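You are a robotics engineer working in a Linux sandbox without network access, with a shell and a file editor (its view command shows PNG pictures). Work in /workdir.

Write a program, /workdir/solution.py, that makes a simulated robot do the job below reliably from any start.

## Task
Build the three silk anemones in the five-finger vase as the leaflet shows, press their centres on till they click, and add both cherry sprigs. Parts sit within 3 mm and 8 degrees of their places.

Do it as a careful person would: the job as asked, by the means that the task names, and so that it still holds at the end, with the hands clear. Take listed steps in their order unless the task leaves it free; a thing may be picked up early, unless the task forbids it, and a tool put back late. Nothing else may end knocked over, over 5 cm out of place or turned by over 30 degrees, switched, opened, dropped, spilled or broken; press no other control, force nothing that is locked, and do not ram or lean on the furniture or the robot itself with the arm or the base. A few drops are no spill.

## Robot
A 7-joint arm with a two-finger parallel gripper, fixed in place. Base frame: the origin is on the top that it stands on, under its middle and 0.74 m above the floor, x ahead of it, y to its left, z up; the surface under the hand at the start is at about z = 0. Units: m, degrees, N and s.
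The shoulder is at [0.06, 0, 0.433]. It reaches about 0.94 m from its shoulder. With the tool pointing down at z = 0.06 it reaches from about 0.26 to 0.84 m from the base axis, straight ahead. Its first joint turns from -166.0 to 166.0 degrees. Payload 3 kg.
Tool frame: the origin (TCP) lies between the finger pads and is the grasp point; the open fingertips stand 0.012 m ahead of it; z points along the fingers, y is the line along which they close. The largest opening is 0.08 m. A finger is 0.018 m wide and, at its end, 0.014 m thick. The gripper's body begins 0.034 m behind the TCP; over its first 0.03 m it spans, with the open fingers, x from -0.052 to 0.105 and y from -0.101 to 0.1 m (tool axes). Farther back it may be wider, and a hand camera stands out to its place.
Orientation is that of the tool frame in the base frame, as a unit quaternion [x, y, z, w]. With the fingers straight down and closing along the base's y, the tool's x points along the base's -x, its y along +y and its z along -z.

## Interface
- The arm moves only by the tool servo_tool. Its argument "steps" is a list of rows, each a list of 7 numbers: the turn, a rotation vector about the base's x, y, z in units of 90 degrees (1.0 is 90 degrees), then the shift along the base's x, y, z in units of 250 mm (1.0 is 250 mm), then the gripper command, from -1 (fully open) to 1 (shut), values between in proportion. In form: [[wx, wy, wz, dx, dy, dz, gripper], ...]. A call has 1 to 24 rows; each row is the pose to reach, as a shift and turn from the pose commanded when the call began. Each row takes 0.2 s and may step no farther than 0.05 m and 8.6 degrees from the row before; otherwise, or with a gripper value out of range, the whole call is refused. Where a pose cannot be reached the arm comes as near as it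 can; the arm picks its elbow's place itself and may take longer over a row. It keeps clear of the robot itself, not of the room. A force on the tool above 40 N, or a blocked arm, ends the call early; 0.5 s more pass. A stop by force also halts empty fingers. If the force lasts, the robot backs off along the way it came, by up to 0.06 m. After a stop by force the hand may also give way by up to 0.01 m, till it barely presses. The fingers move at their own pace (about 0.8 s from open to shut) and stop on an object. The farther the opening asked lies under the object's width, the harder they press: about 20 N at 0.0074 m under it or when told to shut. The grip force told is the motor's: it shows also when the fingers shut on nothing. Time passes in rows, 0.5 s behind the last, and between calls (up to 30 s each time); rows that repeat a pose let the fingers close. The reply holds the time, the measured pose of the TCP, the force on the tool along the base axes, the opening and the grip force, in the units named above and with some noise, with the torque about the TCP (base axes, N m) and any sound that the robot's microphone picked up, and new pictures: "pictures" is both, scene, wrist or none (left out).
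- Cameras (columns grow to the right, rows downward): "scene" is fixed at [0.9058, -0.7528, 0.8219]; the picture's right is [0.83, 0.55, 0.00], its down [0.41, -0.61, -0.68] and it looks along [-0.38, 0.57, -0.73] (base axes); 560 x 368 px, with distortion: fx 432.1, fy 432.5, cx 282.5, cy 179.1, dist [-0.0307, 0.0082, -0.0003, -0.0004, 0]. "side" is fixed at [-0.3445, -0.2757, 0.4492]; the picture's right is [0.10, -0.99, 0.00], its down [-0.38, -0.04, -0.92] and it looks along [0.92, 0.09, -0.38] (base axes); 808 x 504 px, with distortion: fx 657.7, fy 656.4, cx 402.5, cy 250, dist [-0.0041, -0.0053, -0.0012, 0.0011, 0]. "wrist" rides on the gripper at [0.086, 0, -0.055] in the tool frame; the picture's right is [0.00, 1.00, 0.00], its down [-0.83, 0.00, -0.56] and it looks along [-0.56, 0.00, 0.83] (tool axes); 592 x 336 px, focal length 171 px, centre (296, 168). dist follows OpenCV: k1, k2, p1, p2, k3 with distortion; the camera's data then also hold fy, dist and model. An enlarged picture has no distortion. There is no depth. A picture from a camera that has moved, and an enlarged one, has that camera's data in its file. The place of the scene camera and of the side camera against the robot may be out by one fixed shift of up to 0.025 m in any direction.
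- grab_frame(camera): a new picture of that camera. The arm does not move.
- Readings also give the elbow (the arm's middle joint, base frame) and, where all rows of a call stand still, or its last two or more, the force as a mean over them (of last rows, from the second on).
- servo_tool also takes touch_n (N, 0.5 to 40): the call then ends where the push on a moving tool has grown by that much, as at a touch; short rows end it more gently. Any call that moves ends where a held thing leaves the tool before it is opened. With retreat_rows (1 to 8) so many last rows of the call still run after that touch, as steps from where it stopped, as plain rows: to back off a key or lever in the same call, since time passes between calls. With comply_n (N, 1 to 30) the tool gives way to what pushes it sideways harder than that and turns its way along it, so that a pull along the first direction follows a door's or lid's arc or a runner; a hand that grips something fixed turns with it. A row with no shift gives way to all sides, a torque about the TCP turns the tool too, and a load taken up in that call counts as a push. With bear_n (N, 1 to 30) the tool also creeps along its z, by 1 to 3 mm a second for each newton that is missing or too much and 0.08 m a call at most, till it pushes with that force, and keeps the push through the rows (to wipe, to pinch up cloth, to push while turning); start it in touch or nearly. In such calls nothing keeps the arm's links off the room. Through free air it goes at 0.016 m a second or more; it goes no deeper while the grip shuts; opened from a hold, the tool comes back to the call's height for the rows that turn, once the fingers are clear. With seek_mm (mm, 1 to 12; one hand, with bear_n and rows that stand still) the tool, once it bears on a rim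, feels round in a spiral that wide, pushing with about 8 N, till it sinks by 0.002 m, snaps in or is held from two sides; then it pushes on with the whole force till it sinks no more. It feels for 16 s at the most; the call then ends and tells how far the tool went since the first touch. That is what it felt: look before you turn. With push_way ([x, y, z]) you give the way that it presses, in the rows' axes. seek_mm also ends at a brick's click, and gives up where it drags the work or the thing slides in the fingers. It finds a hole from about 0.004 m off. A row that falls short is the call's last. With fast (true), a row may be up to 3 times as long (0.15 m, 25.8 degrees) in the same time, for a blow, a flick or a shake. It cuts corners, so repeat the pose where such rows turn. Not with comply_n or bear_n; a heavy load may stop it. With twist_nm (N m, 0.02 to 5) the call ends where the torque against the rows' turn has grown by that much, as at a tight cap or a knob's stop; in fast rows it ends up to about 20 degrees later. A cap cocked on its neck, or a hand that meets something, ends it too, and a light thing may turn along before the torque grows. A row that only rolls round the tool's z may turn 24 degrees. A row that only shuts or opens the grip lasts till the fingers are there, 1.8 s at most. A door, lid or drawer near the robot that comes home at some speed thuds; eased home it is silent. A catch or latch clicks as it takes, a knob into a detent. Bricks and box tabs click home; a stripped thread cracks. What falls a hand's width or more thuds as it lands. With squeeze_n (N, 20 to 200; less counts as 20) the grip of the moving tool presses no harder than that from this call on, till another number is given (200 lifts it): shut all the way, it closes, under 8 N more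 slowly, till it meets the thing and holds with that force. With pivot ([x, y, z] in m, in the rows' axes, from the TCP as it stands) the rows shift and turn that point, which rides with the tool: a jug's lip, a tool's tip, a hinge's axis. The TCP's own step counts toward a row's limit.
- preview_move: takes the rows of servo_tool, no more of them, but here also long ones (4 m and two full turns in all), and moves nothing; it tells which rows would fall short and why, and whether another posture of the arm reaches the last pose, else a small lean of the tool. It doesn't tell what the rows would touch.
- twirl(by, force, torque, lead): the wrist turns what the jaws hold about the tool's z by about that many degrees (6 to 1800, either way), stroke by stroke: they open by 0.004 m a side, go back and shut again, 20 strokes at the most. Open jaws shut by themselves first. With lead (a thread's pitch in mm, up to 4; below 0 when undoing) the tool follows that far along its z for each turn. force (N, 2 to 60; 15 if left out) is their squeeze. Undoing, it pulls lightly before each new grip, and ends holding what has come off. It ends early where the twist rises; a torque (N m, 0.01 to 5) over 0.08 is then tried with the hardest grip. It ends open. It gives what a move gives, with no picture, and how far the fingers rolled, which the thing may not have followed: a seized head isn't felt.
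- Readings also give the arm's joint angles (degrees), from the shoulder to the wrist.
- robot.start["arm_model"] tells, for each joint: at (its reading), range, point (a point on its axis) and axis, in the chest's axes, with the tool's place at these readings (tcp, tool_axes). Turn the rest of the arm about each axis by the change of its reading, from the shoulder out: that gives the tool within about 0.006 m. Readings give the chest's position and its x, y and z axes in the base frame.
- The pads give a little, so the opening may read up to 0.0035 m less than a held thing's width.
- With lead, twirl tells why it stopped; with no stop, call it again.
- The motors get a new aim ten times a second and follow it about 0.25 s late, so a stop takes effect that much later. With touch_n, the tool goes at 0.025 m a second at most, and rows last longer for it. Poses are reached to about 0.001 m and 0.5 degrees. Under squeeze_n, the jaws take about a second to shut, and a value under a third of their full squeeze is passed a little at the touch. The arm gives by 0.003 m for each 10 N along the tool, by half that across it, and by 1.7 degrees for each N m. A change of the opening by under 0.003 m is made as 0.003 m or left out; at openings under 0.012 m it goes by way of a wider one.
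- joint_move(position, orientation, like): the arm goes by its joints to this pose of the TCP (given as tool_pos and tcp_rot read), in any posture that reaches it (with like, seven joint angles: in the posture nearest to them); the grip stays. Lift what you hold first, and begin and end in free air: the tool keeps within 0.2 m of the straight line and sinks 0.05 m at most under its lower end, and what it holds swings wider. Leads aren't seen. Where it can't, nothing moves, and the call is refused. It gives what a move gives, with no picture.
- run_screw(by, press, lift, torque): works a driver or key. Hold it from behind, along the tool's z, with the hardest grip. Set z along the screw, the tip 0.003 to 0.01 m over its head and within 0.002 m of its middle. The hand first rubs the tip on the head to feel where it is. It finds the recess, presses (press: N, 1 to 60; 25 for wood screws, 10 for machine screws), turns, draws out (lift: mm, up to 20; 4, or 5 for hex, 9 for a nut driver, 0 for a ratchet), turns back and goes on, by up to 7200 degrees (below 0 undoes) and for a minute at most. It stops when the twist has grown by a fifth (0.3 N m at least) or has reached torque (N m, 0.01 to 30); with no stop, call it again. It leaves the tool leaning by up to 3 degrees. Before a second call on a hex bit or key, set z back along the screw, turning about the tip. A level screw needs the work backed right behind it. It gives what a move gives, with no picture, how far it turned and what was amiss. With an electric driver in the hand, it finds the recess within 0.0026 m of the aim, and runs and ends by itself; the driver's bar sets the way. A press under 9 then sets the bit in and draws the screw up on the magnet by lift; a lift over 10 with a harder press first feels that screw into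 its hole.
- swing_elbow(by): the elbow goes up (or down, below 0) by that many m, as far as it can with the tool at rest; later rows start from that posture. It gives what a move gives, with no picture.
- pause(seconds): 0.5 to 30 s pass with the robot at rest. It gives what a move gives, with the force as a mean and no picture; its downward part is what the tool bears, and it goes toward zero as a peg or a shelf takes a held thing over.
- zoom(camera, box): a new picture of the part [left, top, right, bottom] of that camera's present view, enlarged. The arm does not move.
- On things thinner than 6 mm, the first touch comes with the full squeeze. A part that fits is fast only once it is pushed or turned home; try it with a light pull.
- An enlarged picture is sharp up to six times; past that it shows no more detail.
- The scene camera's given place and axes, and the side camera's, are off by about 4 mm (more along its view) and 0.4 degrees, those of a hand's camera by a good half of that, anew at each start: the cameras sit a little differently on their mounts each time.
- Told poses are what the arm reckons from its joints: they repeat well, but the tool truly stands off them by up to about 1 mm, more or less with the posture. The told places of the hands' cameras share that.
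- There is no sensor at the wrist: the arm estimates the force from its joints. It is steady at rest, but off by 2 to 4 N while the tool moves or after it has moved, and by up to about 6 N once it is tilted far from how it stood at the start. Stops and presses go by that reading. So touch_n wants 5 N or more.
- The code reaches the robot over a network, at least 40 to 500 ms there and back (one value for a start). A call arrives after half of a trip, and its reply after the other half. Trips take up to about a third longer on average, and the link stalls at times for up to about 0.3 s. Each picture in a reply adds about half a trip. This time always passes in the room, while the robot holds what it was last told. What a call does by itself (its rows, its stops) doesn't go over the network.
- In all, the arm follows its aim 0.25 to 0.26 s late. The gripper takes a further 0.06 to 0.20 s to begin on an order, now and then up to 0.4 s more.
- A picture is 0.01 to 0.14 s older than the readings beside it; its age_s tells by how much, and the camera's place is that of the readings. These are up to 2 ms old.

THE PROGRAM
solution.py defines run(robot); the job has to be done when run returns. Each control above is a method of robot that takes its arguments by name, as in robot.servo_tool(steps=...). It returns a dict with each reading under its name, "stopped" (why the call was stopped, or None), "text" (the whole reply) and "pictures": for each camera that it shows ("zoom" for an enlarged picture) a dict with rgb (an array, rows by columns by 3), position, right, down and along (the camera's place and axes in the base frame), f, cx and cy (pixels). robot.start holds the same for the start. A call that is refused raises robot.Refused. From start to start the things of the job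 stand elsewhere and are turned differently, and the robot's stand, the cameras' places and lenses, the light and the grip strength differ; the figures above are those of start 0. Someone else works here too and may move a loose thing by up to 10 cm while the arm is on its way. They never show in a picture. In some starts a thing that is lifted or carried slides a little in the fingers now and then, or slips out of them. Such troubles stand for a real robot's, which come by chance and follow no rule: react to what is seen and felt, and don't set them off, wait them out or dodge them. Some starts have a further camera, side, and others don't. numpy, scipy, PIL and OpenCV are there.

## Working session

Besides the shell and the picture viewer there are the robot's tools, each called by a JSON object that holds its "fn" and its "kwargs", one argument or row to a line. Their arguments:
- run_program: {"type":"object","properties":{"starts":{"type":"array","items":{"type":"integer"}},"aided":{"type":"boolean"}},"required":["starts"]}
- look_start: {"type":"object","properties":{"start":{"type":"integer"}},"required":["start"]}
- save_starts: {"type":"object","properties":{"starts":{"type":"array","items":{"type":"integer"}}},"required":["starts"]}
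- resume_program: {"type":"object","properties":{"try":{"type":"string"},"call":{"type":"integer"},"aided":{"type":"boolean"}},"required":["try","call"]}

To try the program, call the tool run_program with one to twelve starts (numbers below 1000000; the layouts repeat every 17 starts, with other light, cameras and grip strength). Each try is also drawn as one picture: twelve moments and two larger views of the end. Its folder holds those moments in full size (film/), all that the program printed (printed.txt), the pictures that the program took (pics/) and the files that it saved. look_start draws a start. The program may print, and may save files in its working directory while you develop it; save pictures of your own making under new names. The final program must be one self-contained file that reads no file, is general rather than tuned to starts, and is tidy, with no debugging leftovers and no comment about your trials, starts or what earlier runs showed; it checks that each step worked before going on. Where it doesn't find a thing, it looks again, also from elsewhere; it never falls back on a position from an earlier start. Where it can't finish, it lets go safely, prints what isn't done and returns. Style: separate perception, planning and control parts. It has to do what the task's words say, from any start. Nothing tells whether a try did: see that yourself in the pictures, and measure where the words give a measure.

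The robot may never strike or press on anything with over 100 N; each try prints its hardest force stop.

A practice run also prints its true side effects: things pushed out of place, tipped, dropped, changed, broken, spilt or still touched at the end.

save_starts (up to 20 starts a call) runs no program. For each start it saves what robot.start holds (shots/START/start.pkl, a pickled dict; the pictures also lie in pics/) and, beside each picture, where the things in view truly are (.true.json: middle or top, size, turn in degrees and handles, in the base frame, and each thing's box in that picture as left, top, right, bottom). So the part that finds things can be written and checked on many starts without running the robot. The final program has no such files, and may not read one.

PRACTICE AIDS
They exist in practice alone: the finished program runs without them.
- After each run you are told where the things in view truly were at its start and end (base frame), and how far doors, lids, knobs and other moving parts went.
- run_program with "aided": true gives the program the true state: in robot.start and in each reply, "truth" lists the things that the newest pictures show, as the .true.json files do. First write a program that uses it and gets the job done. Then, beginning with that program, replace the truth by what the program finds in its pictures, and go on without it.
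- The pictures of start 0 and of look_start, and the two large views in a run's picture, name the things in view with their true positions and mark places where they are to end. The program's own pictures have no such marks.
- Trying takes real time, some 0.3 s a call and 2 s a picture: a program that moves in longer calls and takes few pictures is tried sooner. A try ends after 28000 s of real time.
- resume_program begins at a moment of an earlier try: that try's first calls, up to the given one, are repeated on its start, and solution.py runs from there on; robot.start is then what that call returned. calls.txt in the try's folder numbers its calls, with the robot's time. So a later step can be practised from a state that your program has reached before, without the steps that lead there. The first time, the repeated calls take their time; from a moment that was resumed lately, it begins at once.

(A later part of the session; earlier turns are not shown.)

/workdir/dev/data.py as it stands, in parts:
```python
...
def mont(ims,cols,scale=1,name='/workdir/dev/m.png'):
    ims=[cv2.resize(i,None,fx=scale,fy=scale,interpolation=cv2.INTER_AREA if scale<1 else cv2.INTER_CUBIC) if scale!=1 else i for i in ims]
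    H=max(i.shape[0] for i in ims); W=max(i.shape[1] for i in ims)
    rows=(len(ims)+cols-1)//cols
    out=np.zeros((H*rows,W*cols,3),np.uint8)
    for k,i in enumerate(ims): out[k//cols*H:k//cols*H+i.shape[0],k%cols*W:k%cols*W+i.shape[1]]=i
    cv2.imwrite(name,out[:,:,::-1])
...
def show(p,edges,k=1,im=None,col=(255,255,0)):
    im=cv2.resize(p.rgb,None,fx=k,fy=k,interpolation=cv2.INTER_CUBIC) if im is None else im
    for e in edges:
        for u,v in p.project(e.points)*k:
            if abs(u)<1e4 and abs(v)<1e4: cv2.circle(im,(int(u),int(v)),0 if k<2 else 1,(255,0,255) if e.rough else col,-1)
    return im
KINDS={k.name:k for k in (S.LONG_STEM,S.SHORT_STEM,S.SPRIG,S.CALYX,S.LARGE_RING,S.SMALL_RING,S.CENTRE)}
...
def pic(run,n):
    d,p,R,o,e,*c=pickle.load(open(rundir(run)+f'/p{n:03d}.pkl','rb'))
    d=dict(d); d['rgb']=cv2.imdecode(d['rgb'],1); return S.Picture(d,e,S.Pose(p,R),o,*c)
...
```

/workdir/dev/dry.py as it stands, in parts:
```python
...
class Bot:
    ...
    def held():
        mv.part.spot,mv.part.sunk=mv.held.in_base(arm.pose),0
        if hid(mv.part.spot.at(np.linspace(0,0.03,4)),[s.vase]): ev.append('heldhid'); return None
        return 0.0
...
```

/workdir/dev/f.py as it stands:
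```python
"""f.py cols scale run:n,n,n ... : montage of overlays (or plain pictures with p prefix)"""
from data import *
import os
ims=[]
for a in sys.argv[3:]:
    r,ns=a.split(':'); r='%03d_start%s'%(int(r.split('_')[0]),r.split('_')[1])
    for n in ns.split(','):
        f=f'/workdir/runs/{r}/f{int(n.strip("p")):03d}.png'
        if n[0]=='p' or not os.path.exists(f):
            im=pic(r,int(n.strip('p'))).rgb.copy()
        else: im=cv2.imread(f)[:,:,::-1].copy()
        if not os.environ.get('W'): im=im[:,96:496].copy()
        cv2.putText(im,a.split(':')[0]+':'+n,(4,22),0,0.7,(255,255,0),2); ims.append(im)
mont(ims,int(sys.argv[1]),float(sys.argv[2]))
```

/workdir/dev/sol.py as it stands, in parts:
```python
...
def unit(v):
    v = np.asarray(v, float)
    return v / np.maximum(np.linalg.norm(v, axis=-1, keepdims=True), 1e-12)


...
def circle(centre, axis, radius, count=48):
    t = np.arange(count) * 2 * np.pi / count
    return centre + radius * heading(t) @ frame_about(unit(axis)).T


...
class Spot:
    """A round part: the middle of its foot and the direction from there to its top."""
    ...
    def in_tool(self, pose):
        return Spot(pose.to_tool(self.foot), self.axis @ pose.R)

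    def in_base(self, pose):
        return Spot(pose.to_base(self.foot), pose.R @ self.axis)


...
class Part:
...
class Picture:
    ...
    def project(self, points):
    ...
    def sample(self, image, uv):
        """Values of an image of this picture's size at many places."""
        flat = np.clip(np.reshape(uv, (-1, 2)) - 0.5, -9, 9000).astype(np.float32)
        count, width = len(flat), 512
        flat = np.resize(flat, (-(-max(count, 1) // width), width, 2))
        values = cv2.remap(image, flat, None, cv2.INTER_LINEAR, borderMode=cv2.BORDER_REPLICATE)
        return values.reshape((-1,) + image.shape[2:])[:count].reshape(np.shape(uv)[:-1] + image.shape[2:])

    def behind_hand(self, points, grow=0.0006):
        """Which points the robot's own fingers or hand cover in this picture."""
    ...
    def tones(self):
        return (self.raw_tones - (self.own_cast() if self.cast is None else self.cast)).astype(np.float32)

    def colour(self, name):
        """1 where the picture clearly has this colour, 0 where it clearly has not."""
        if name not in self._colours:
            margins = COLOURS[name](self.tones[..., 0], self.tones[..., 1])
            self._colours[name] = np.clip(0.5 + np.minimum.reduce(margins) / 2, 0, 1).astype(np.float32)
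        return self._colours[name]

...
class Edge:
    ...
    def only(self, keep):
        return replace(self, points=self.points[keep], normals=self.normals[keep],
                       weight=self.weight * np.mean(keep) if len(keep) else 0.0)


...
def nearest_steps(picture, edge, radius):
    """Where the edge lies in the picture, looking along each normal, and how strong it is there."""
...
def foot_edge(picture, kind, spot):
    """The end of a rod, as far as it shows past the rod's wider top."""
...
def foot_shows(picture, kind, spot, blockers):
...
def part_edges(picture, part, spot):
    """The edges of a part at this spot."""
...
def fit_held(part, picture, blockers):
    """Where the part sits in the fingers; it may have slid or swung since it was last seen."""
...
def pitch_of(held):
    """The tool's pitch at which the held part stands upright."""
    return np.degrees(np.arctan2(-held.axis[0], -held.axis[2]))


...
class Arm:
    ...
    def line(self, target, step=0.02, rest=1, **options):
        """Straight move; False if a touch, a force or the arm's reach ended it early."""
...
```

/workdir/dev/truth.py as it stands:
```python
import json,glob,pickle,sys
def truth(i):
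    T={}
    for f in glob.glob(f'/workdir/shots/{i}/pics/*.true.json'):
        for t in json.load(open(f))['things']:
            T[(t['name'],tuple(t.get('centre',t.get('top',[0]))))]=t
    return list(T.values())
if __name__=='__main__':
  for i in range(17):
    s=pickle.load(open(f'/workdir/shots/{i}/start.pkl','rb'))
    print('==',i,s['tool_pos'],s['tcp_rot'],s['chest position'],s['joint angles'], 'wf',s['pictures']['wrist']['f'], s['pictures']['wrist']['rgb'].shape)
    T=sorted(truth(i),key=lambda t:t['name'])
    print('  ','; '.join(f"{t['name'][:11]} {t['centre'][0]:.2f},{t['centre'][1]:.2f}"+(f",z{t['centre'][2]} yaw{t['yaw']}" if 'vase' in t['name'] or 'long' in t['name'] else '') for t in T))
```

View /workdir/dev/m.png

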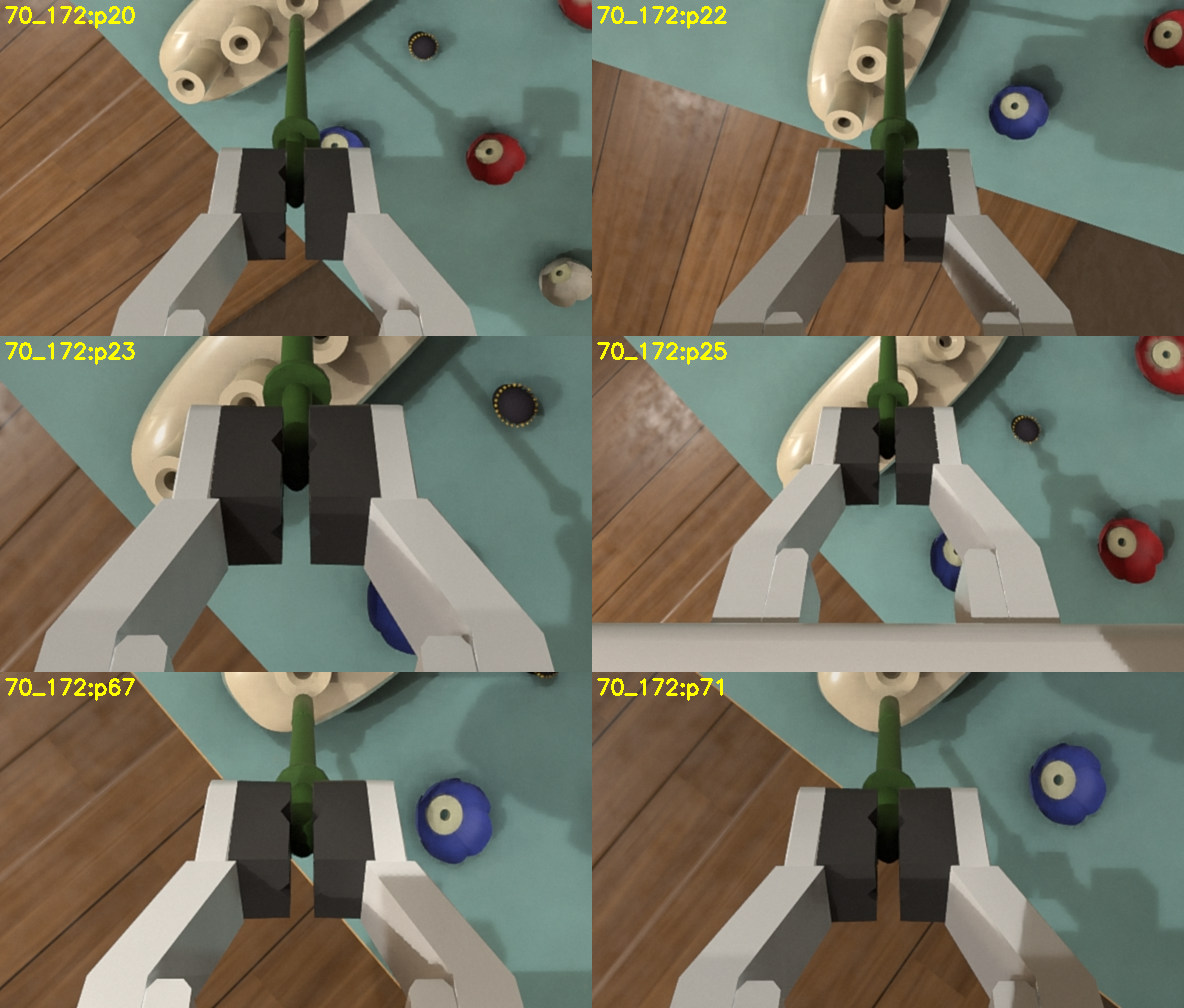

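```bash
cd /workdir/dev; sed -n 75,130p src/20_pictures.py; sed -n 1,172p src/24_fit.py
```

```text
    def behind_hand(self, points, grow=0.0006):
        """Which points the robot's own fingers or hand cover in this picture."""
        hidden = np.zeros(np.shape(points)[:-1], bool)
        if self.tool is None:
            return hidden
        eye = self.tool.to_tool(self.eye)
        way = self.tool.to_tool(points) - eye
        way = np.where(np.abs(way) < 1e-9, 1e-9, way)
        for low, high in hand_boxes(self.opening)[:7]:
            a, b = (low - grow - eye) / way, (high + grow - eye) / way
            enter, leave = np.minimum(a, b).max(-1), np.maximum(a, b).min(-1)
            hidden |= (enter < leave) & (enter > 0) & (enter < 1)
        return hidden

    def mask_of(self, spheres, grow):
        """An image that is 1 where the spheres show."""
        mask = np.zeros(self.rgb.shape[:2], np.float32)
        depths = (spheres[:, :3] - self.eye) @ self.R[:, 2]
        for uv, radius, depth in zip(self.project(spheres[:, :3]), spheres[:, 3] + grow, depths):
            if depth > 0.03:
                cv2.circle(mask, (int(uv[0]), int(uv[1])), int(radius * self.focal[0] / depth + 0.5), 1, -1)
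        return mask

    @cached_property
    def smooth(self):
        return cv2.GaussianBlur(self.rgb.astype(np.float32), (0, 0), 0.7)

    @cached_property
    def raw_tones(self):
        """Log of green over red, of blue over green and of the brightest channel."""
        logs = np.log(self.smooth + 4)
        return np.dstack([logs[..., 1] - logs[..., 0], logs[..., 2] - logs[..., 1], logs.max(2)])

    def own_cast(self):
        """How far the tones of the table, the greenest wide surface in view, are off their due."""
        a, b = self.raw_tones[..., 0], self.raw_tones[..., 1]
        teal = (a > 0.05) & (np.abs(b) < 0.22) & (a + b > -0.06)
        if teal.mean() < 0.03:
            return np.zeros(3)
        teal &= a > np.percentile(a[teal], 85) - 0.1
        return np.array([np.median(a[teal]) - 0.22, np.median(b[teal]) + 0.05, 0.0])

    @cached_property
    def tones(self):
        return (self.raw_tones - (self.own_cast() if self.cast is None else self.cast)).astype(np.float32)

    def colour(self, name):
        """1 where the picture clearly has this colour, 0 where it clearly has not."""
        if name not in self._colours:
            margins = COLOURS[name](self.tones[..., 0], self.tones[..., 1])
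            self._colours[name] = np.clip(0.5 + np.minimum.reduce(margins) / 2, 0, 1).astype(np.float32)
        return self._colours[name]

    def colour_at(self, name, points, unseen=np.nan):
        uv = self.project(points)
        return np.where(self.inside(uv), self.sample(self.colour(name), uv), unseen)


# ======================================================================================
# Perception: fitting known shapes to the edges in close pictures
# ======================================================================================

SURE = 0.42    # the share of a shape's edges that a picture has to bear out


@dataclass
class Edge:
    """Points on one edge of a thing, in the base frame, with their outward normals in a picture."""
    points: np.ndarray
    normals: np.ndarray
    colour: str = None       # what lies inside it
    darker: bool = False     # whether the inside has to be darker than the outside
    weight: float = 1.0      # the share it has in the fit
    rough: bool = False      # only good for finding the thing, not for measuring it
    beads: bool = False      # a string of beads of the colour, not a step in colour

    def only(self, keep):
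        return replace(self, points=self.points[keep], normals=self.normals[keep],
                       weight=self.weight * np.mean(keep) if len(keep) else 0.0)


def loop_edge(picture, points, **traits):
    uv = picture.project(points)
    normals = unit((np.roll(uv, -1, 0) - np.roll(uv, 1, 0))[:, ::-1] * [1, -1])
    return Edge(points, normals * np.sign(np.sum(normals * (uv - uv.mean(0)))), **traits)


def circle_edge(picture, spot, height, radius, count=40, **traits):
    return loop_edge(picture, circle(spot.at(height), spot.axis, radius, count), **traits)


def outline_edge(picture, spot, outline, count=56, **traits):
    """The silhouette of a convex round shape."""
    points = np.vstack([circle(spot.at(height), spot.axis, radius, 60) for height, radius in outline])
    uv = picture.project(points)
    hull = cv2.convexHull(uv.astype(np.float32), returnPoints=False)[:, 0]
    hull = np.append(hull, hull[0])
    run = np.append(0, np.cumsum(np.linalg.norm(np.diff(uv[hull], axis=0), axis=1)))
    even = np.linspace(0, run[-1], count, endpoint=False)
    return loop_edge(picture, np.stack([np.interp(even, run, points[hull, i]) for i in range(3)], 1), **traits)


def covered(picture, points, spot, outline, grow=0.0004):
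    """Which points appear inside the silhouette of a convex round shape."""
    shape = np.vstack([circle(spot.at(height), spot.axis, radius + grow, 24) for height, radius in outline])
    hull = cv2.convexHull(picture.project(shape).astype(np.float32))
    return np.array([cv2.pointPolygonTest(hull, (float(u), float(v)), False) > 0
                     for u, v in picture.project(points)], bool)


def seen_through(picture, points, spot, height, radius):
    """Which points are seen through a round opening above them."""
    way = picture.eye - points
    middle = spot.at(height)
    crossing = points + way * ((middle - points) @ spot.axis / (way @ spot.axis))[:, None]
    return np.linalg.norm(crossing - middle, axis=1) < radius


def hidden_by(spheres, eye, points):
    """Which points lie behind any of the spheres."""
    if not len(spheres) or not len(points):
        return np.zeros(len(points), bool)
    way, rel = points - eye, spheres[:, :3] - eye
    length = np.linalg.norm(way, axis=1)[:, None]
    along = way @ rel.T / length
    return np.any((np.sum(rel * rel, 1) - along ** 2 < spheres[:, 3] ** 2) & (along < length) & (along > 0), 1)


def contrast(picture, image, uv, normals, span, darker):
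    """Strength, 0 to 1, of the step in colour across each place."""
    inner, outer = picture.sample(image, uv - span * normals), picture.sample(image, uv + span * normals)
    step = (outer - inner) / (inner + outer + 16).mean(-1, keepdims=True) * 2
    size = np.maximum(step.mean(-1), 0) if darker else np.sqrt(np.mean(step * step, -1))
    return size * size / (size * size + 0.012)


def bead_share(picture, edge, uv, blur=0.0):
    """How much of the beads' colour shows round each place."""
    blur = max(blur, 0.0005 * picture.scale(edge.points[0]))
    return picture.sample(cv2.GaussianBlur(picture.colour(edge.colour), (0, 0), blur), uv) * 3


def best_shift(picture, edges, radius):
    """The shift in pixels, within a radius, at which the edges match the picture best."""
    step = max(radius / 14, 0.8)
    shifts = np.mgrid[-14:15, -14:15].reshape(2, -1).T * step
    shifts = shifts[np.linalg.norm(shifts, axis=1) <= radius]
    image = cv2.GaussianBlur(picture.smooth, (0, 0), 0.45 * step)
    score = -0.06 * np.sum(shifts ** 2, 1) / radius ** 2 * sum(edge.weight for edge in edges)
    for edge in edges:
        uv = picture.project(edge.points) + shifts[:, None]
        span = (3.0 if edge.rough else 1.1) * step + 0.5
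        strength = contrast(picture, image, uv, edge.normals, span, edge.darker)
        if edge.beads:
            strength = np.minimum(bead_share(picture, edge, uv, 0.45 * step), 1)
        elif edge.colour:
            inner, outer = (picture.sample(picture.colour(edge.colour), uv + side * (span + 1) * edge.normals)
                            for side in (-1, 1))
            strength *= (0.2 + 0.8 * inner) * (1 - 0.5 * outer)
        score += edge.weight * (strength * picture.inside(uv)).mean(1)
    return shifts[score.argmax()]


def nearest_steps(picture, edge, radius):
    """Where the edge lies in the picture, looking along each normal, and how strong it is there."""
    uv = picture.project(edge.points)
    offsets = np.arange(-radius - 1.5, radius + 1.6, 0.5)
    across = uv[:, None] + offsets[:, None] * edge.normals[:, None]
    profile = picture.sample(picture.smooth, across)
    step = profile[:, 4:] - profile[:, :-4]
    size = np.maximum(step.mean(-1), 0) if edge.darker else np.linalg.norm(step, axis=-1)
    if edge.beads:
        size = bead_share(picture, edge, across[:, 2:-2])
    offsets = offsets[2:-2]
    best = 1 + (size * np.exp(-0.5 * (offsets / radius) ** 2))[:, 1:-1].argmax(1)
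    before, peak, after = (size[np.arange(len(uv)), best + i] for i in (-1, 0, 1))
    nudge = 0.5 * (before - after) / np.minimum(before - 2 * peak + after, -1e-6)
    found = uv + (offsets[best] + 0.5 * np.clip(nudge, -1.5, 1.5))[:, None] * edge.normals
    if edge.beads:
        return found, np.minimum(peak, 1) * (np.abs(nudge) < 1.5)
    strength = contrast(picture, picture.smooth, found, edge.normals, 1.5, edge.darker) * (np.abs(nudge) < 1.5)
    if edge.colour:
        strength *= 0.15 + 0.85 * picture.sample(picture.colour(edge.colour), found - 2.5 * edge.normals)
    return found, strength


class Fit:
    """Moves a shape, within what is known of it beforehand, till its edges lie on the pictures'.

    edges_of(picture, move) gives the edges of the shape after the rigid move (a Pose). The shape
    may shift along and turn about the axes of `frame` by about `spread` (three lengths, three
    angles in degrees); with camera_spread the hand camera's mounting error is fitted as well.
    """

    def __init__(self, edges_of, pictures, frame, spread, camera_spread=np.zeros(6), blockers=()):
        self.edges_of, self.pictures, self.frame, self.blockers = edges_of, pictures, frame, blockers
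        self.spread = np.concatenate([spread, camera_spread]) * np.tile(np.repeat([1, np.pi / 180], 3), 2)
        self.first_error = pictures[0].error
        self.x = np.zeros(12)
        self.support = self.visible = 0.0
        self.supports = [0.0] * len(pictures)

    @property
    def score(self):
        """For telling rival fits apart."""
        return self.support * min(self.visible, 1.0)

    @property
    def move(self):
        return self._move(self.x)

    @property
    def camera_error(self):
        return self.first_error + (self.x * self.spread)[6:]

    def _move(self, x):
        shift, spin = (x * self.spread)[:6].reshape(2, 3) @ self.frame.R.T
        R = turn(spin)
        return Pose(self.frame.p + shift - R @ self.frame.p, R)

    def _edges(self, picture):
        whole = self.edges_of(picture, self.move)
        edges = [edge.only(picture.inside(picture.project(edge.points), 3) & ~picture.behind_hand(edge.points)
                           & ~hidden_by(self.blockers, picture.eye, edge.points)) for edge in whole]
        return [edge for edge in edges if len(edge.points) > 2]

    def _solve(self, matches, tolerance):
        """Matches: picture, points, places found, normals, weights. Returns the misses in pixels."""
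```

```bash
cd /workdir/dev; python3 - <<'E'
from data import *
ims=[]
for n in (20,22,67,71):
    p=pic('070_start172',n); im=p.rgb[0:170,250:350]
    g=(p.colour('green')[0:170,250:350]*255).astype(np.uint8)
    ims+=[im,np.dstack([g]*3)]
    print(n,p.cast.round(2))
    for v in range(10,110,12): print('  ',v,p.rgb[v,300],p.tones[v,300].round(2),end='')
    print()
mont(ims,4,2.8)
E
```

```text
20 [-0.01 -0.02  0.  ]
   10 [169 151 121] [-0.1  -0.19  5.15]   22 [60 64 40] [ 0.07 -0.42  4.24]   34 [49 59 31] [ 0.18 -0.56  4.15]   46 [48 60 31] [ 0.21 -0.58  4.15]   58 [48 61 32] [ 0.22 -0.57  4.17]   70 [45 59 29] [ 0.26 -0.62  4.15]   82 [45 59 28] [ 0.26 -0.65  4.15]   94 [46 60 29] [ 0.26 -0.64  4.16]   106 [45 60 29] [ 0.27 -0.64  4.16]
22 [-0.01 -0.02  0.  ]
   10 [167 151 122] [-0.09 -0.19  5.13]   22 [67 76 47] [ 0.12 -0.43  4.38]   34 [56 69 37] [ 0.21 -0.56  4.3 ]   46 [52 67 35] [ 0.24 -0.58  4.28]   58 [52 67 35] [ 0.25 -0.59  4.25]   70 [49 63 32] [ 0.26 -0.61  4.22]   82 [48 63 31] [ 0.27 -0.63  4.2 ]   94 [45 60 29] [ 0.29 -0.65  4.16]   106 [44 59 27] [ 0.28 -0.68  4.14]
67 [-0.01 -0.02  0.  ]
   10 [185 166 134] [-0.1  -0.19  5.25]   22 [116 110  79] [-0.04 -0.28  4.85]   34 [80 95 54] [ 0.17 -0.51  4.6 ]   46 [69 91 46] [ 0.27 -0.61  4.56]   58 [69 92 46] [ 0.28 -0.62  4.56]   70 [67 90 45] [ 0.29 -0.63  4.54]   82 [67 90 45] [ 0.29 -0.64  4.54]   94 [67 91 46] [ 0.29 -0.61  4.56]   106 [56 76 38] [ 0.3  -0.61  4.39]
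71 [-0.01 -0.02  0.  ]
   10 [165 147 118] [-0.1  -0.19  5.13]   22 [164 149 122] [-0.08 -0.18  5.1 ]   34 [65 70 44] [ 0.09 -0.43  4.31]   46 [53 68 34] [ 0.24 -0.61  4.27]   58 [51 65 32] [ 0.24 -0.62  4.24]   70 [51 65 33] [ 0.24 -0.61  4.24]   82 [51 66 32] [ 0.26 -0.65  4.25]   94 [50 66 32] [ 0.26 -0.64  4.25]   106 [47 65 31] [ 0.32 -0.66  4.23]
```

View /workdir/dev/m.png

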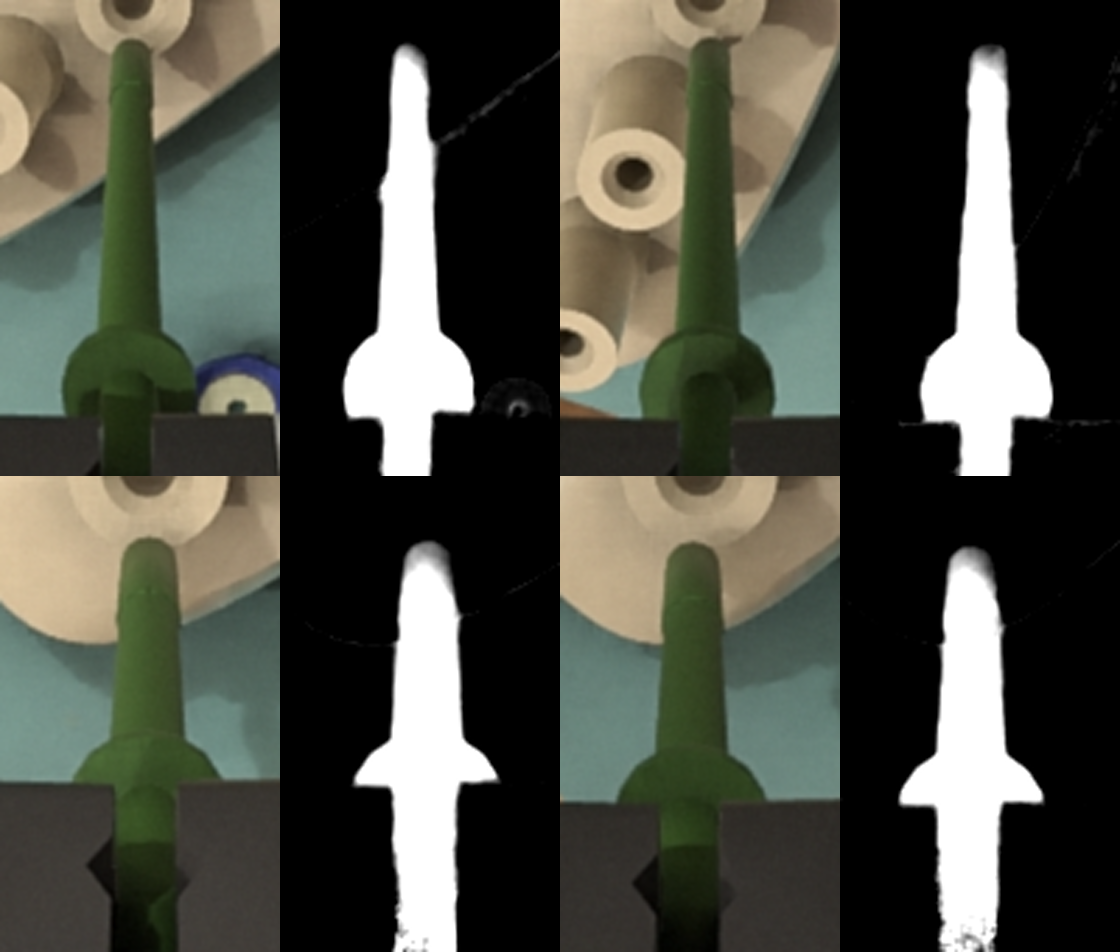

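```bash
cd /workdir/dev; W=1 python3 f.py 2 0.8 70_172:22,23,25,26; grep "^\[9[3-9]\]\|^\[10[0-2]\]" ../runs/070_start172/log.txt | cut -c1-150; ls *.py | tr '\n' ' '
```

```text
[93]   fit fit_mouth<measure_entry [24] sup 0.64 vis 1.00 [0.04 0.9  0.01] [0. 0. 0.]
[102]   fit fit_part<sits_home [27] sup 0.25 vis 1.33 [ 0.16  0.51 -1.05] [ 0.18 -0.13  0.  ]
[102] !! sees_home false
a.py ba1.py base.py carry.py cen.py data.py dbg.py drw.py dry.py e.py e1.py e2.py e3.py e4.py ed.py exp.py exp_drop.py exp_lay.py f.py fake.py fal.py fol.py geo.py held.py hold95.py hz.py kin.py lay.py lay2.py lint.py lysp.py mc.py mc3.py mc4.py meas.py mkres.py mont.py ortho.py pin.py rep.py res.py rods.py shim.py slides.py sol.py sp.py sp2.py sp3.py spr.py spr2.py st1.py st2.py stuck.py t.py t1.py t2.py t3.py t_fal.py t_rod.py t_rod2.py t_rod3.py t_surv.py t_survey.py t_vase.py t_vase2.py t_vase3.py truth.py x1.py x2.py 
```

View /workdir/dev/m.png

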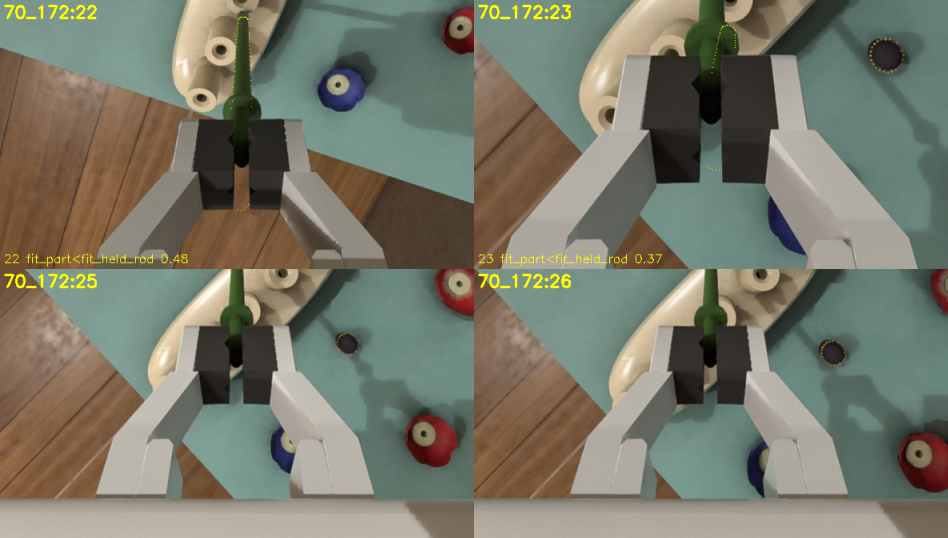

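```bash
cd /workdir/dev; cat t_rod3.py | head -40; cat held.py | head -30; ls -d ../runs/0[4-7]* | wc -l; du -sh ../runs
```

```text
from dry import *
R=real()
for lay in sorted(R)[int(sys.argv[1])::2]:
    j,b,_=make(0,(R[lay][0],R[lay][1][16])); out=[]
    for waist in (0.107,0.112):
      for tp,slope,height in ((-45,0,0.008),(-48,3,0.008),(-52,3,0.007),(-54,3,0.005)):
        ax=np.array([np.cos(np.radians(slope)),0,np.sin(np.radians(slope))])
        for side in (0,np.pi):
            Rt=S.tool_rotation([side],tp)[0]; held=S.Spot(S.pad_stretch(tp,height).mean(0)-ax@Rt*waist,ax@Rt)
            if 0<S.pitch_of(held)<60:
                p=j.plan_placing(3,S.SPRIG,held); out.append('%d:%5s'%(round(S.pitch_of(held)),p and round(p.cost,1)))
      out.append('|')
    print('%2d'%lay,*out)
"""Re-fit the first in-hand picture after each pick from the pick's held pose."""
from data import *
import re,time
np.set_printoptions(precision=1,suppress=True,linewidth=200)
def nums(t): return np.array([float(x) for x in re.findall(r'-?\d+\.?\d*(?:e-?\d+)?',t)])
def cases(runs):
  for d in sorted(sum([glob.glob(f'/workdir/runs/{int(r):03d}_*') for r in runs],[])):
    last=None
    for l in open(d+'/log.txt'):
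        t=l.split('] ',1)[-1].strip()
        if t.startswith('pick ') and '->' not in t: name=t[5:].split(' [')[0]
        if t.startswith('pick -> w'): last=nums(t)[:7]
        m=re.match(r'fit fit_part<fit_held \[(\d+)\]',t)
        if m and last is not None:
            kind=[k for n,k in KINDS.items() if name.endswith(n)][0]; col=name.split()[0] if kind in S.RINGS else 'green'
            yield d.split('/')[-1],int(m[1]),kind,col,S.Spot(last[1:4]/1e3,S.unit(last[4:])); last=None
if __name__=='__main__':
  ims=[]
  for d,n,kind,col,held in cases([14,15,16]):
    if kind not in S.RODS: continue
    p=pic(d,n); part=S.Part(kind,col,held.in_base(p.tool)); t=time.time(); spot,fit=S.fit_held(part,p); h=spot.in_tool(p.tool)
    print(d,n,kind.name,round(S.pitch_of(held)),(h.foot-held.foot)*1e3,'swing %.1f'%(S.pitch_of(h)-S.pitch_of(held)),'sup %.2f vis %.2f'%(fit.support,fit.visible),'%.1fs'%(time.time()-t),S.foot_shows(p,kind,spot))
    im=show(p,S.part_edges(p,part,spot),3); u,v=(p.project(spot.foot)*3).astype(int); im=np.pad(im,((70,70),(70,70),(0,0)))[max(v,0):max(v,0)+140,u:u+140].copy(); cv2.putText(im,f"{d[4:]} {n}",(2,12),0,0.4,(255,255,0)); ims.append(im)
  mont(ims,9)
123
16G	../runs
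```

```bash
cd /workdir/dev; export OMP_NUM_THREADS=1 OPENBLAS_NUM_THREADS=1; cat > hr.py <<'E'
"""hr.py out part nparts runs... : re-fit every in-hand rod picture from the held pose known before it"""
from data import *
import re,time
np.set_printoptions(precision=1,suppress=True,linewidth=200)
def nums(t): return np.array([float(x) for x in re.findall(r'-?\d+\.?\d*(?:e-?\d+)?',t)])
def cases(runs):
  for d in sorted(sum([glob.glob(f'/workdir/runs/{int(r):03d}_*' if r.isdigit() else f'/workdir/runs/{r}') for r in runs],[])):
    last=None; first=False
    for l in open(d+'/log.txt'):
        t=l.split('] ',1)[-1].strip()
        if t.startswith('pick ') and '->' not in t: name=t[5:].split(' [')[0]
        if t.startswith('pick -> w'): last=nums(t)[:7]; first=True
        m=re.match(r'fit fit_part<fit_held_rod \[(\d+)\]',t)
        if m and last is not None:
            kind=[k for n,k in KINDS.items() if name.endswith(n)][0]
            yield d.split('/')[-1],int(m[1]),kind,S.Spot(last[1:4]/1e3,S.unit(last[4:])),first; first=False
def one(d,n,kind,held):
    p=pic(d,n); part=S.Part(kind,'green',held.in_base(p.tool)); t=time.time(); spot,fit=S.fit_held(part,p,()); h=spot.in_tool(p.tool)
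    return dict(d=d,n=n,kind=kind.name,pitch=S.pitch_of(held),shift=(h.foot-held.foot)*1e3,swing=S.pitch_of(h)-S.pitch_of(held),sup=fit.support,foot=bool(S.foot_shows(p,kind,spot,())),t=time.time()-t),p,part,spot
if __name__=='__main__':
    C=[c for c in cases(sys.argv[4:]) if c[4] or '172' in c[0]]
    out=[one(*c[:4])[0] for c in C[int(sys.argv[2])::int(sys.argv[3])]]
    pickle.dump(out,open(f'{sys.argv[1]}{sys.argv[2]}.pkl','wb'))
E
cat > hrs.py <<'E'
import pickle,sys,numpy as np
np.set_printoptions(precision=1,suppress=True)
def load(n): return sorted(sum([pickle.load(open(f'{n}{i}.pkl','rb')) for i in (0,1)],[]),key=lambda r:(r['d'],r['n']))
A=load(sys.argv[1]); B=load(sys.argv[2]) if len(sys.argv)>2 else A
f=lambda r:f"{r['shift']} sw {r['swing']:.1f} sup {r['sup']:.2f} {r['foot']}"
for k in ('stem','sprig'):
  for X in (A,B)[:len(sys.argv)-1]:
    R=[r for r in X if k in r['kind']]; print(k,len(R),'sup pct',np.percentile([100*r['sup'] for r in R],[0,5,25,50]),'nofoot',sum(not r['foot'] for r in R),'t',np.mean([r['t'] for r in R]).round(2))
for a,b in zip(A,B):
    if np.linalg.norm(a['shift']-b['shift'])>2 or np.linalg.norm(b['shift'])>9 or not b['foot']: print(a['d'][1:3],a['d'][9:],a['n'],a['kind'],round(a['pitch']),f(a),*(['=>',f(b)] if a is not b else []))
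E
(timeout 550 python3 hr.py old 0 2 56 59 63 65 68 70 & timeout 550 python3 hr.py old 1 2 56 59 63 65 68 70; wait); python3 hrs.py old
```

```text
stem 223 sup pct [ 0.  43.3 64.1 83.3] nofoot 31 t 0.55
sprig 145 sup pct [34.7 67.3 85.1 92.5] nofoot 2 t 0.08
56 110 27 short stem -41 [1.1 0.4 1. ] sw 0.6 sup 0.43 False
56 110 34 short stem -48 [0.7 0.2 0.9] sw 0.2 sup 0.42 False
56 115 34 short stem -20 [0.7 0.1 0.7] sw 0.2 sup 0.59 False
56 116 176 sprig -20 [-13.8   5.3  -6.7] sw -7.9 sup 0.62 True
56 116 184 sprig 87 [ 0.2  0.1 -1.9] sw 0.9 sup 0.35 False
56 116 203 sprig 85 [-0.1 -1.6  1.3] sw -0.6 sup 0.50 False
56 118 31 short stem -44 [-24.4   0.7 -25.5] sw -19.0 sup 0.89 True
59 121 20 long stem -20 [ 1.2 -1.7  0.3] sw 0.6 sup 0.59 False
59 121 27 short stem -30 [ 0.8 -1.1  0. ] sw 0.6 sup 0.51 False
59 121 34 short stem -30 [ 0.7 -0.4  0.6] sw 0.3 sup 0.58 False
59 127 20 long stem -20 [2.  0.2 1.3] sw 0.7 sup 0.56 False
59 127 27 short stem -40 [0.6 1.2 0.6] sw 0.2 sup 0.44 False
59 132 20 long stem -20 [ 0.9 -0.8 -0.1] sw 0.5 sup 0.60 False
63 133 20 long stem -30 [ 0.6 -0.1  0.8] sw 0.2 sup 0.60 False
63 133 27 short stem -48 [ 0.9 -0.4  1.1] sw 0.5 sup 0.45 False
63 133 136 sprig 20 [-55.2  -0.4   5.5] sw -28.1 sup 0.53 True
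63 135 21 short stem -30 [ 0.4 -0.1  0.2] sw 0.1 sup 0.58 False
63 135 28 short stem -48 [-10.4   0.6  -0. ] sw -3.4 sup 0.96 True
63 136 29 short stem 20 [ 6.  1. -2.] sw 3.2 sup 0.35 False
65 148 30 short stem 40 [ 5.2  0.2 -4.7] sw 3.4 sup 0.34 False
65 149 40 long stem -20 [ 0.7 -0.   0.1] sw 0.4 sup 0.58 False
65 149 54 short stem -20 [ 0.8 -0.8  0.4] sw 0.3 sup 0.54 False
65 152 21 short stem -30 [ 0.3 -0.1 -0.2] sw 0.2 sup 0.47 False
68 161 21 long stem -20 [0.7 0.5 0. ] sw 0.3 sup 0.63 False
68 166 36 short stem -20 [ 1.4 -0.   0.2] sw 0.8 sup 0.52 False
68 167 35 short stem -48 [-1.8  3.1 -2.1] sw -1.4 sup 0.00 False
70 172 20 long stem -20 [-45.7   6.  -25.3] sw -21.4 sup 0.42 True
70 172 21 long stem -20 [ 0.4 -1.   0.1] sw 0.2 sup 0.51 False
70 172 22 long stem -20 [-45.4   5.6 -26.8] sw -21.0 sup 0.48 True
70 172 23 long stem -20 [ 0.2 -1.8  0. ] sw 0.1 sup 0.38 False
70 172 71 short stem -30 [2.6 0.8 1.5] sw 1.5 sup 0.34 False
70 172 72 short stem -30 [2.1 0.4 1.2] sw 1.2 sup 0.43 False
70 172 102 short stem -30 [3.7 0.3 2.1] sw 2.1 sup 0.51 False
70 172 103 short stem -30 [1.1 0.  0.5] sw 0.7 sup 0.37 False
70 172 105 short stem -30 [ 0.2 -0.2 -0. ] sw 0.2 sup 0.44 False
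70 172 107 short stem -30 [-0.3  1.4 -0.2] sw -0.3 sup 0.45 False
70 174 21 short stem -30 [0.8 0.2 0.2] sw 0.4 sup 0.46 False
70 175 20 long stem -20 [1.3 1.1 0.4] sw 0.5 sup 0.61 False
70 177 14 long stem 30 [ 4.6  3.9 -2.9] sw 2.1 sup 0.31 False
```

```bash
cd /workdir/dev; export OMP_NUM_THREADS=1 OPENBLAS_NUM_THREADS=1; cat > hrv.py <<'E'
from hr import *
want=[tuple(a.split(':')) for a in sys.argv[2:]]
ims=[]
for r,n in want:
    d='%03d_start%s'%(int(r.split('_')[0]),r.split('_')[1])
    c=next(c for c in cases([d]) if c[1]==int(n)); o,p,part,spot=one(*c[:4])
    if sys.argv[1]=='f':
        u,v=p.project(spot.foot).astype(int); pad=lambda x:np.pad(x,((40,40),(40,40),(0,0)))[v+20:v+90,u+10:u+70]
        g=np.dstack([(p.colour('green')*255).astype(np.uint8)]*3)
        im=cv2.resize(np.hstack([pad(p.rgb),pad(g)]),None,fx=2,fy=2,interpolation=cv2.INTER_CUBIC)
    else:
        E=[e.only(~p.behind_hand(e.points)) for e in S.part_edges(p,part,spot)]
        im=show(p,E,1)[:,196:396].copy()
    cv2.putText(im,f"{r}:{n} {o['sup']:.2f}",(2,12),0,0.45,(255,255,0)); ims.append(im)
mont(ims,5 if sys.argv[1]=='f' else 6)
E
python3 hrv.py f 56_110:27 56_110:34 56_115:34 59_121:20 59_121:27 59_127:20 59_127:27 59_132:20 63_133:20 63_133:27 63_135:21 63_136:29 65_148:30 65_149:40 65_152:21 68_161:21 68_166:36 70_174:21 70_175:20 70_177:14
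```

```text
(no output)
```

View /workdir/dev/m.png

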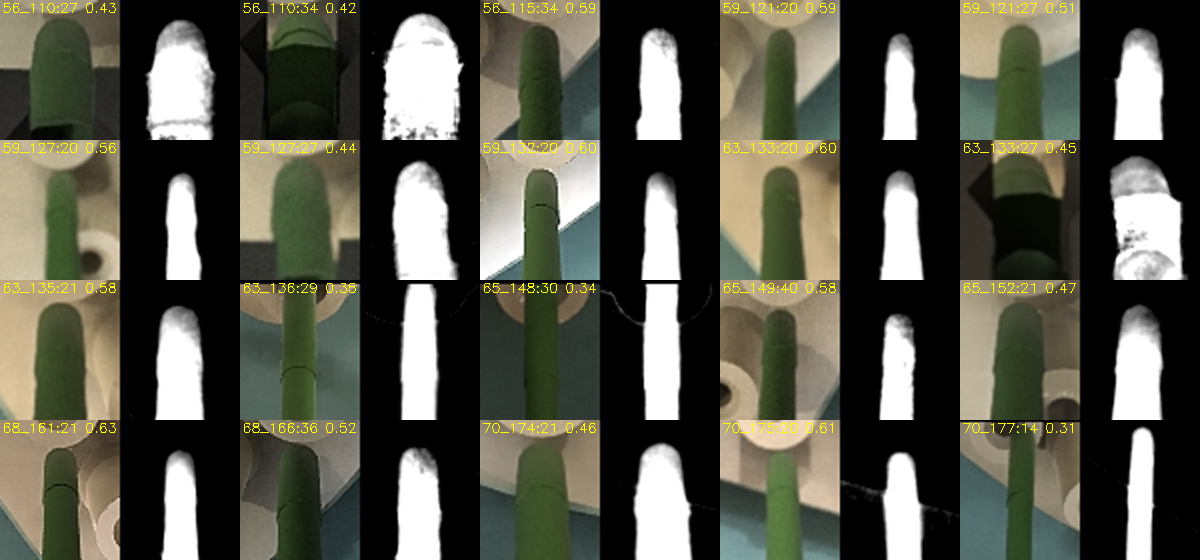

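```bash
cd /workdir/dev; export OMP_NUM_THREADS=1 OPENBLAS_NUM_THREADS=1; python3 hrv.py w 63_136:29 65_148:30 70_177:14 68_167:35 63_133:27 56_110:34; for x in 063_start136:29 065_start148:30 070_start177:14; do grep -A1 "fit_held_rod \[${x#*:}\]" ../runs/${x%:*}/log.txt | cut -c1-130; done; cat > hrt.py <<'E'
from hr import *
A=sum([pickle.load(open(f'old{i}.pkl','rb')) for i in (0,1)],[]); A={(r['d'],r['n']):r for r in A}
I=[];O=[]
for c in cases('56 59 63 65 68 70'.split()):
    r=A.get(c[:2])
    if not r or c[2] is S.SPRIG or np.linalg.norm(r['shift'])>4 or r['sup']<0.4: continue
    p=pic(*c[:2]); h=c[3]; spot=S.Spot(h.foot+r['shift']/1e3,h.axis).in_base(p.tool)
    e=S.foot_edge(p,c[2],spot)
    if len(e.points)<4: continue
    f,s=S.nearest_steps(p,e,1.5)
    I.append(np.median(p.sample(p.tones,f-2.5*e.normals),0)); O.append(np.median(p.sample(p.tones,f+4*e.normals),0))
I,O=np.array(I),np.array(O); im=np.full((420,560,3),255,np.uint8)
P=lambda a,b:(int(280+a*700),int(20-b*500+50))
for x in np.arange(-0.4,0.41,0.1): cv2.line(im,P(x,0.1),P(x,-0.7),(220,220,220)); cv2.putText(im,'%.1f'%x,P(x,0.1),0,0.35,(0,0,0))
for y in np.arange(-0.7,0.11,0.1): cv2.line(im,P(-0.4,y),P(0.4,y),(220,220,220)); cv2.putText(im,'%.1f'%y,P(-0.4,y),0,0.35,(0,0,0))
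for a,b,_ in I: cv2.circle(im,P(a,b),2,(0,160,0),-1)
for a,b,_ in O: cv2.circle(im,P(a,b),2,(0,0,220),-1)
cv2.imwrite('m2.png',im); print(len(I),np.percentile(O[:,2]-I[:,2],[0,5,25,50]))
E
python3 hrt.py
```

```text
[119]   fit fit_part<fit_held_rod [29] sup 0.29 vis 0.98 [0.47 0.05 0.29] [-0.55  3.06  0.  ]
[119] !! held not seen
[124]   fit fit_part<fit_held_rod [30] sup 0.31 vis 1.12 [ 0.36  0.41 -0.2 ] [0.2  3.02 0.  ]
[124] !! slid 7.7 w 4.0 held [74.71  0.04 79.45] [-0.68  0.   -0.73]
[44]   fit fit_part<fit_held_rod [14] sup 0.31 vis 1.04 [ 0.07 -0.18 -0.14] [-1.9  2.1  0. ]
[44] !! slid 8.1 w 4.1 held [ 77.07   3.67 122.11] [-0.53 -0.03 -0.85]
167 [-0.   0.2  0.6  0.8]
```

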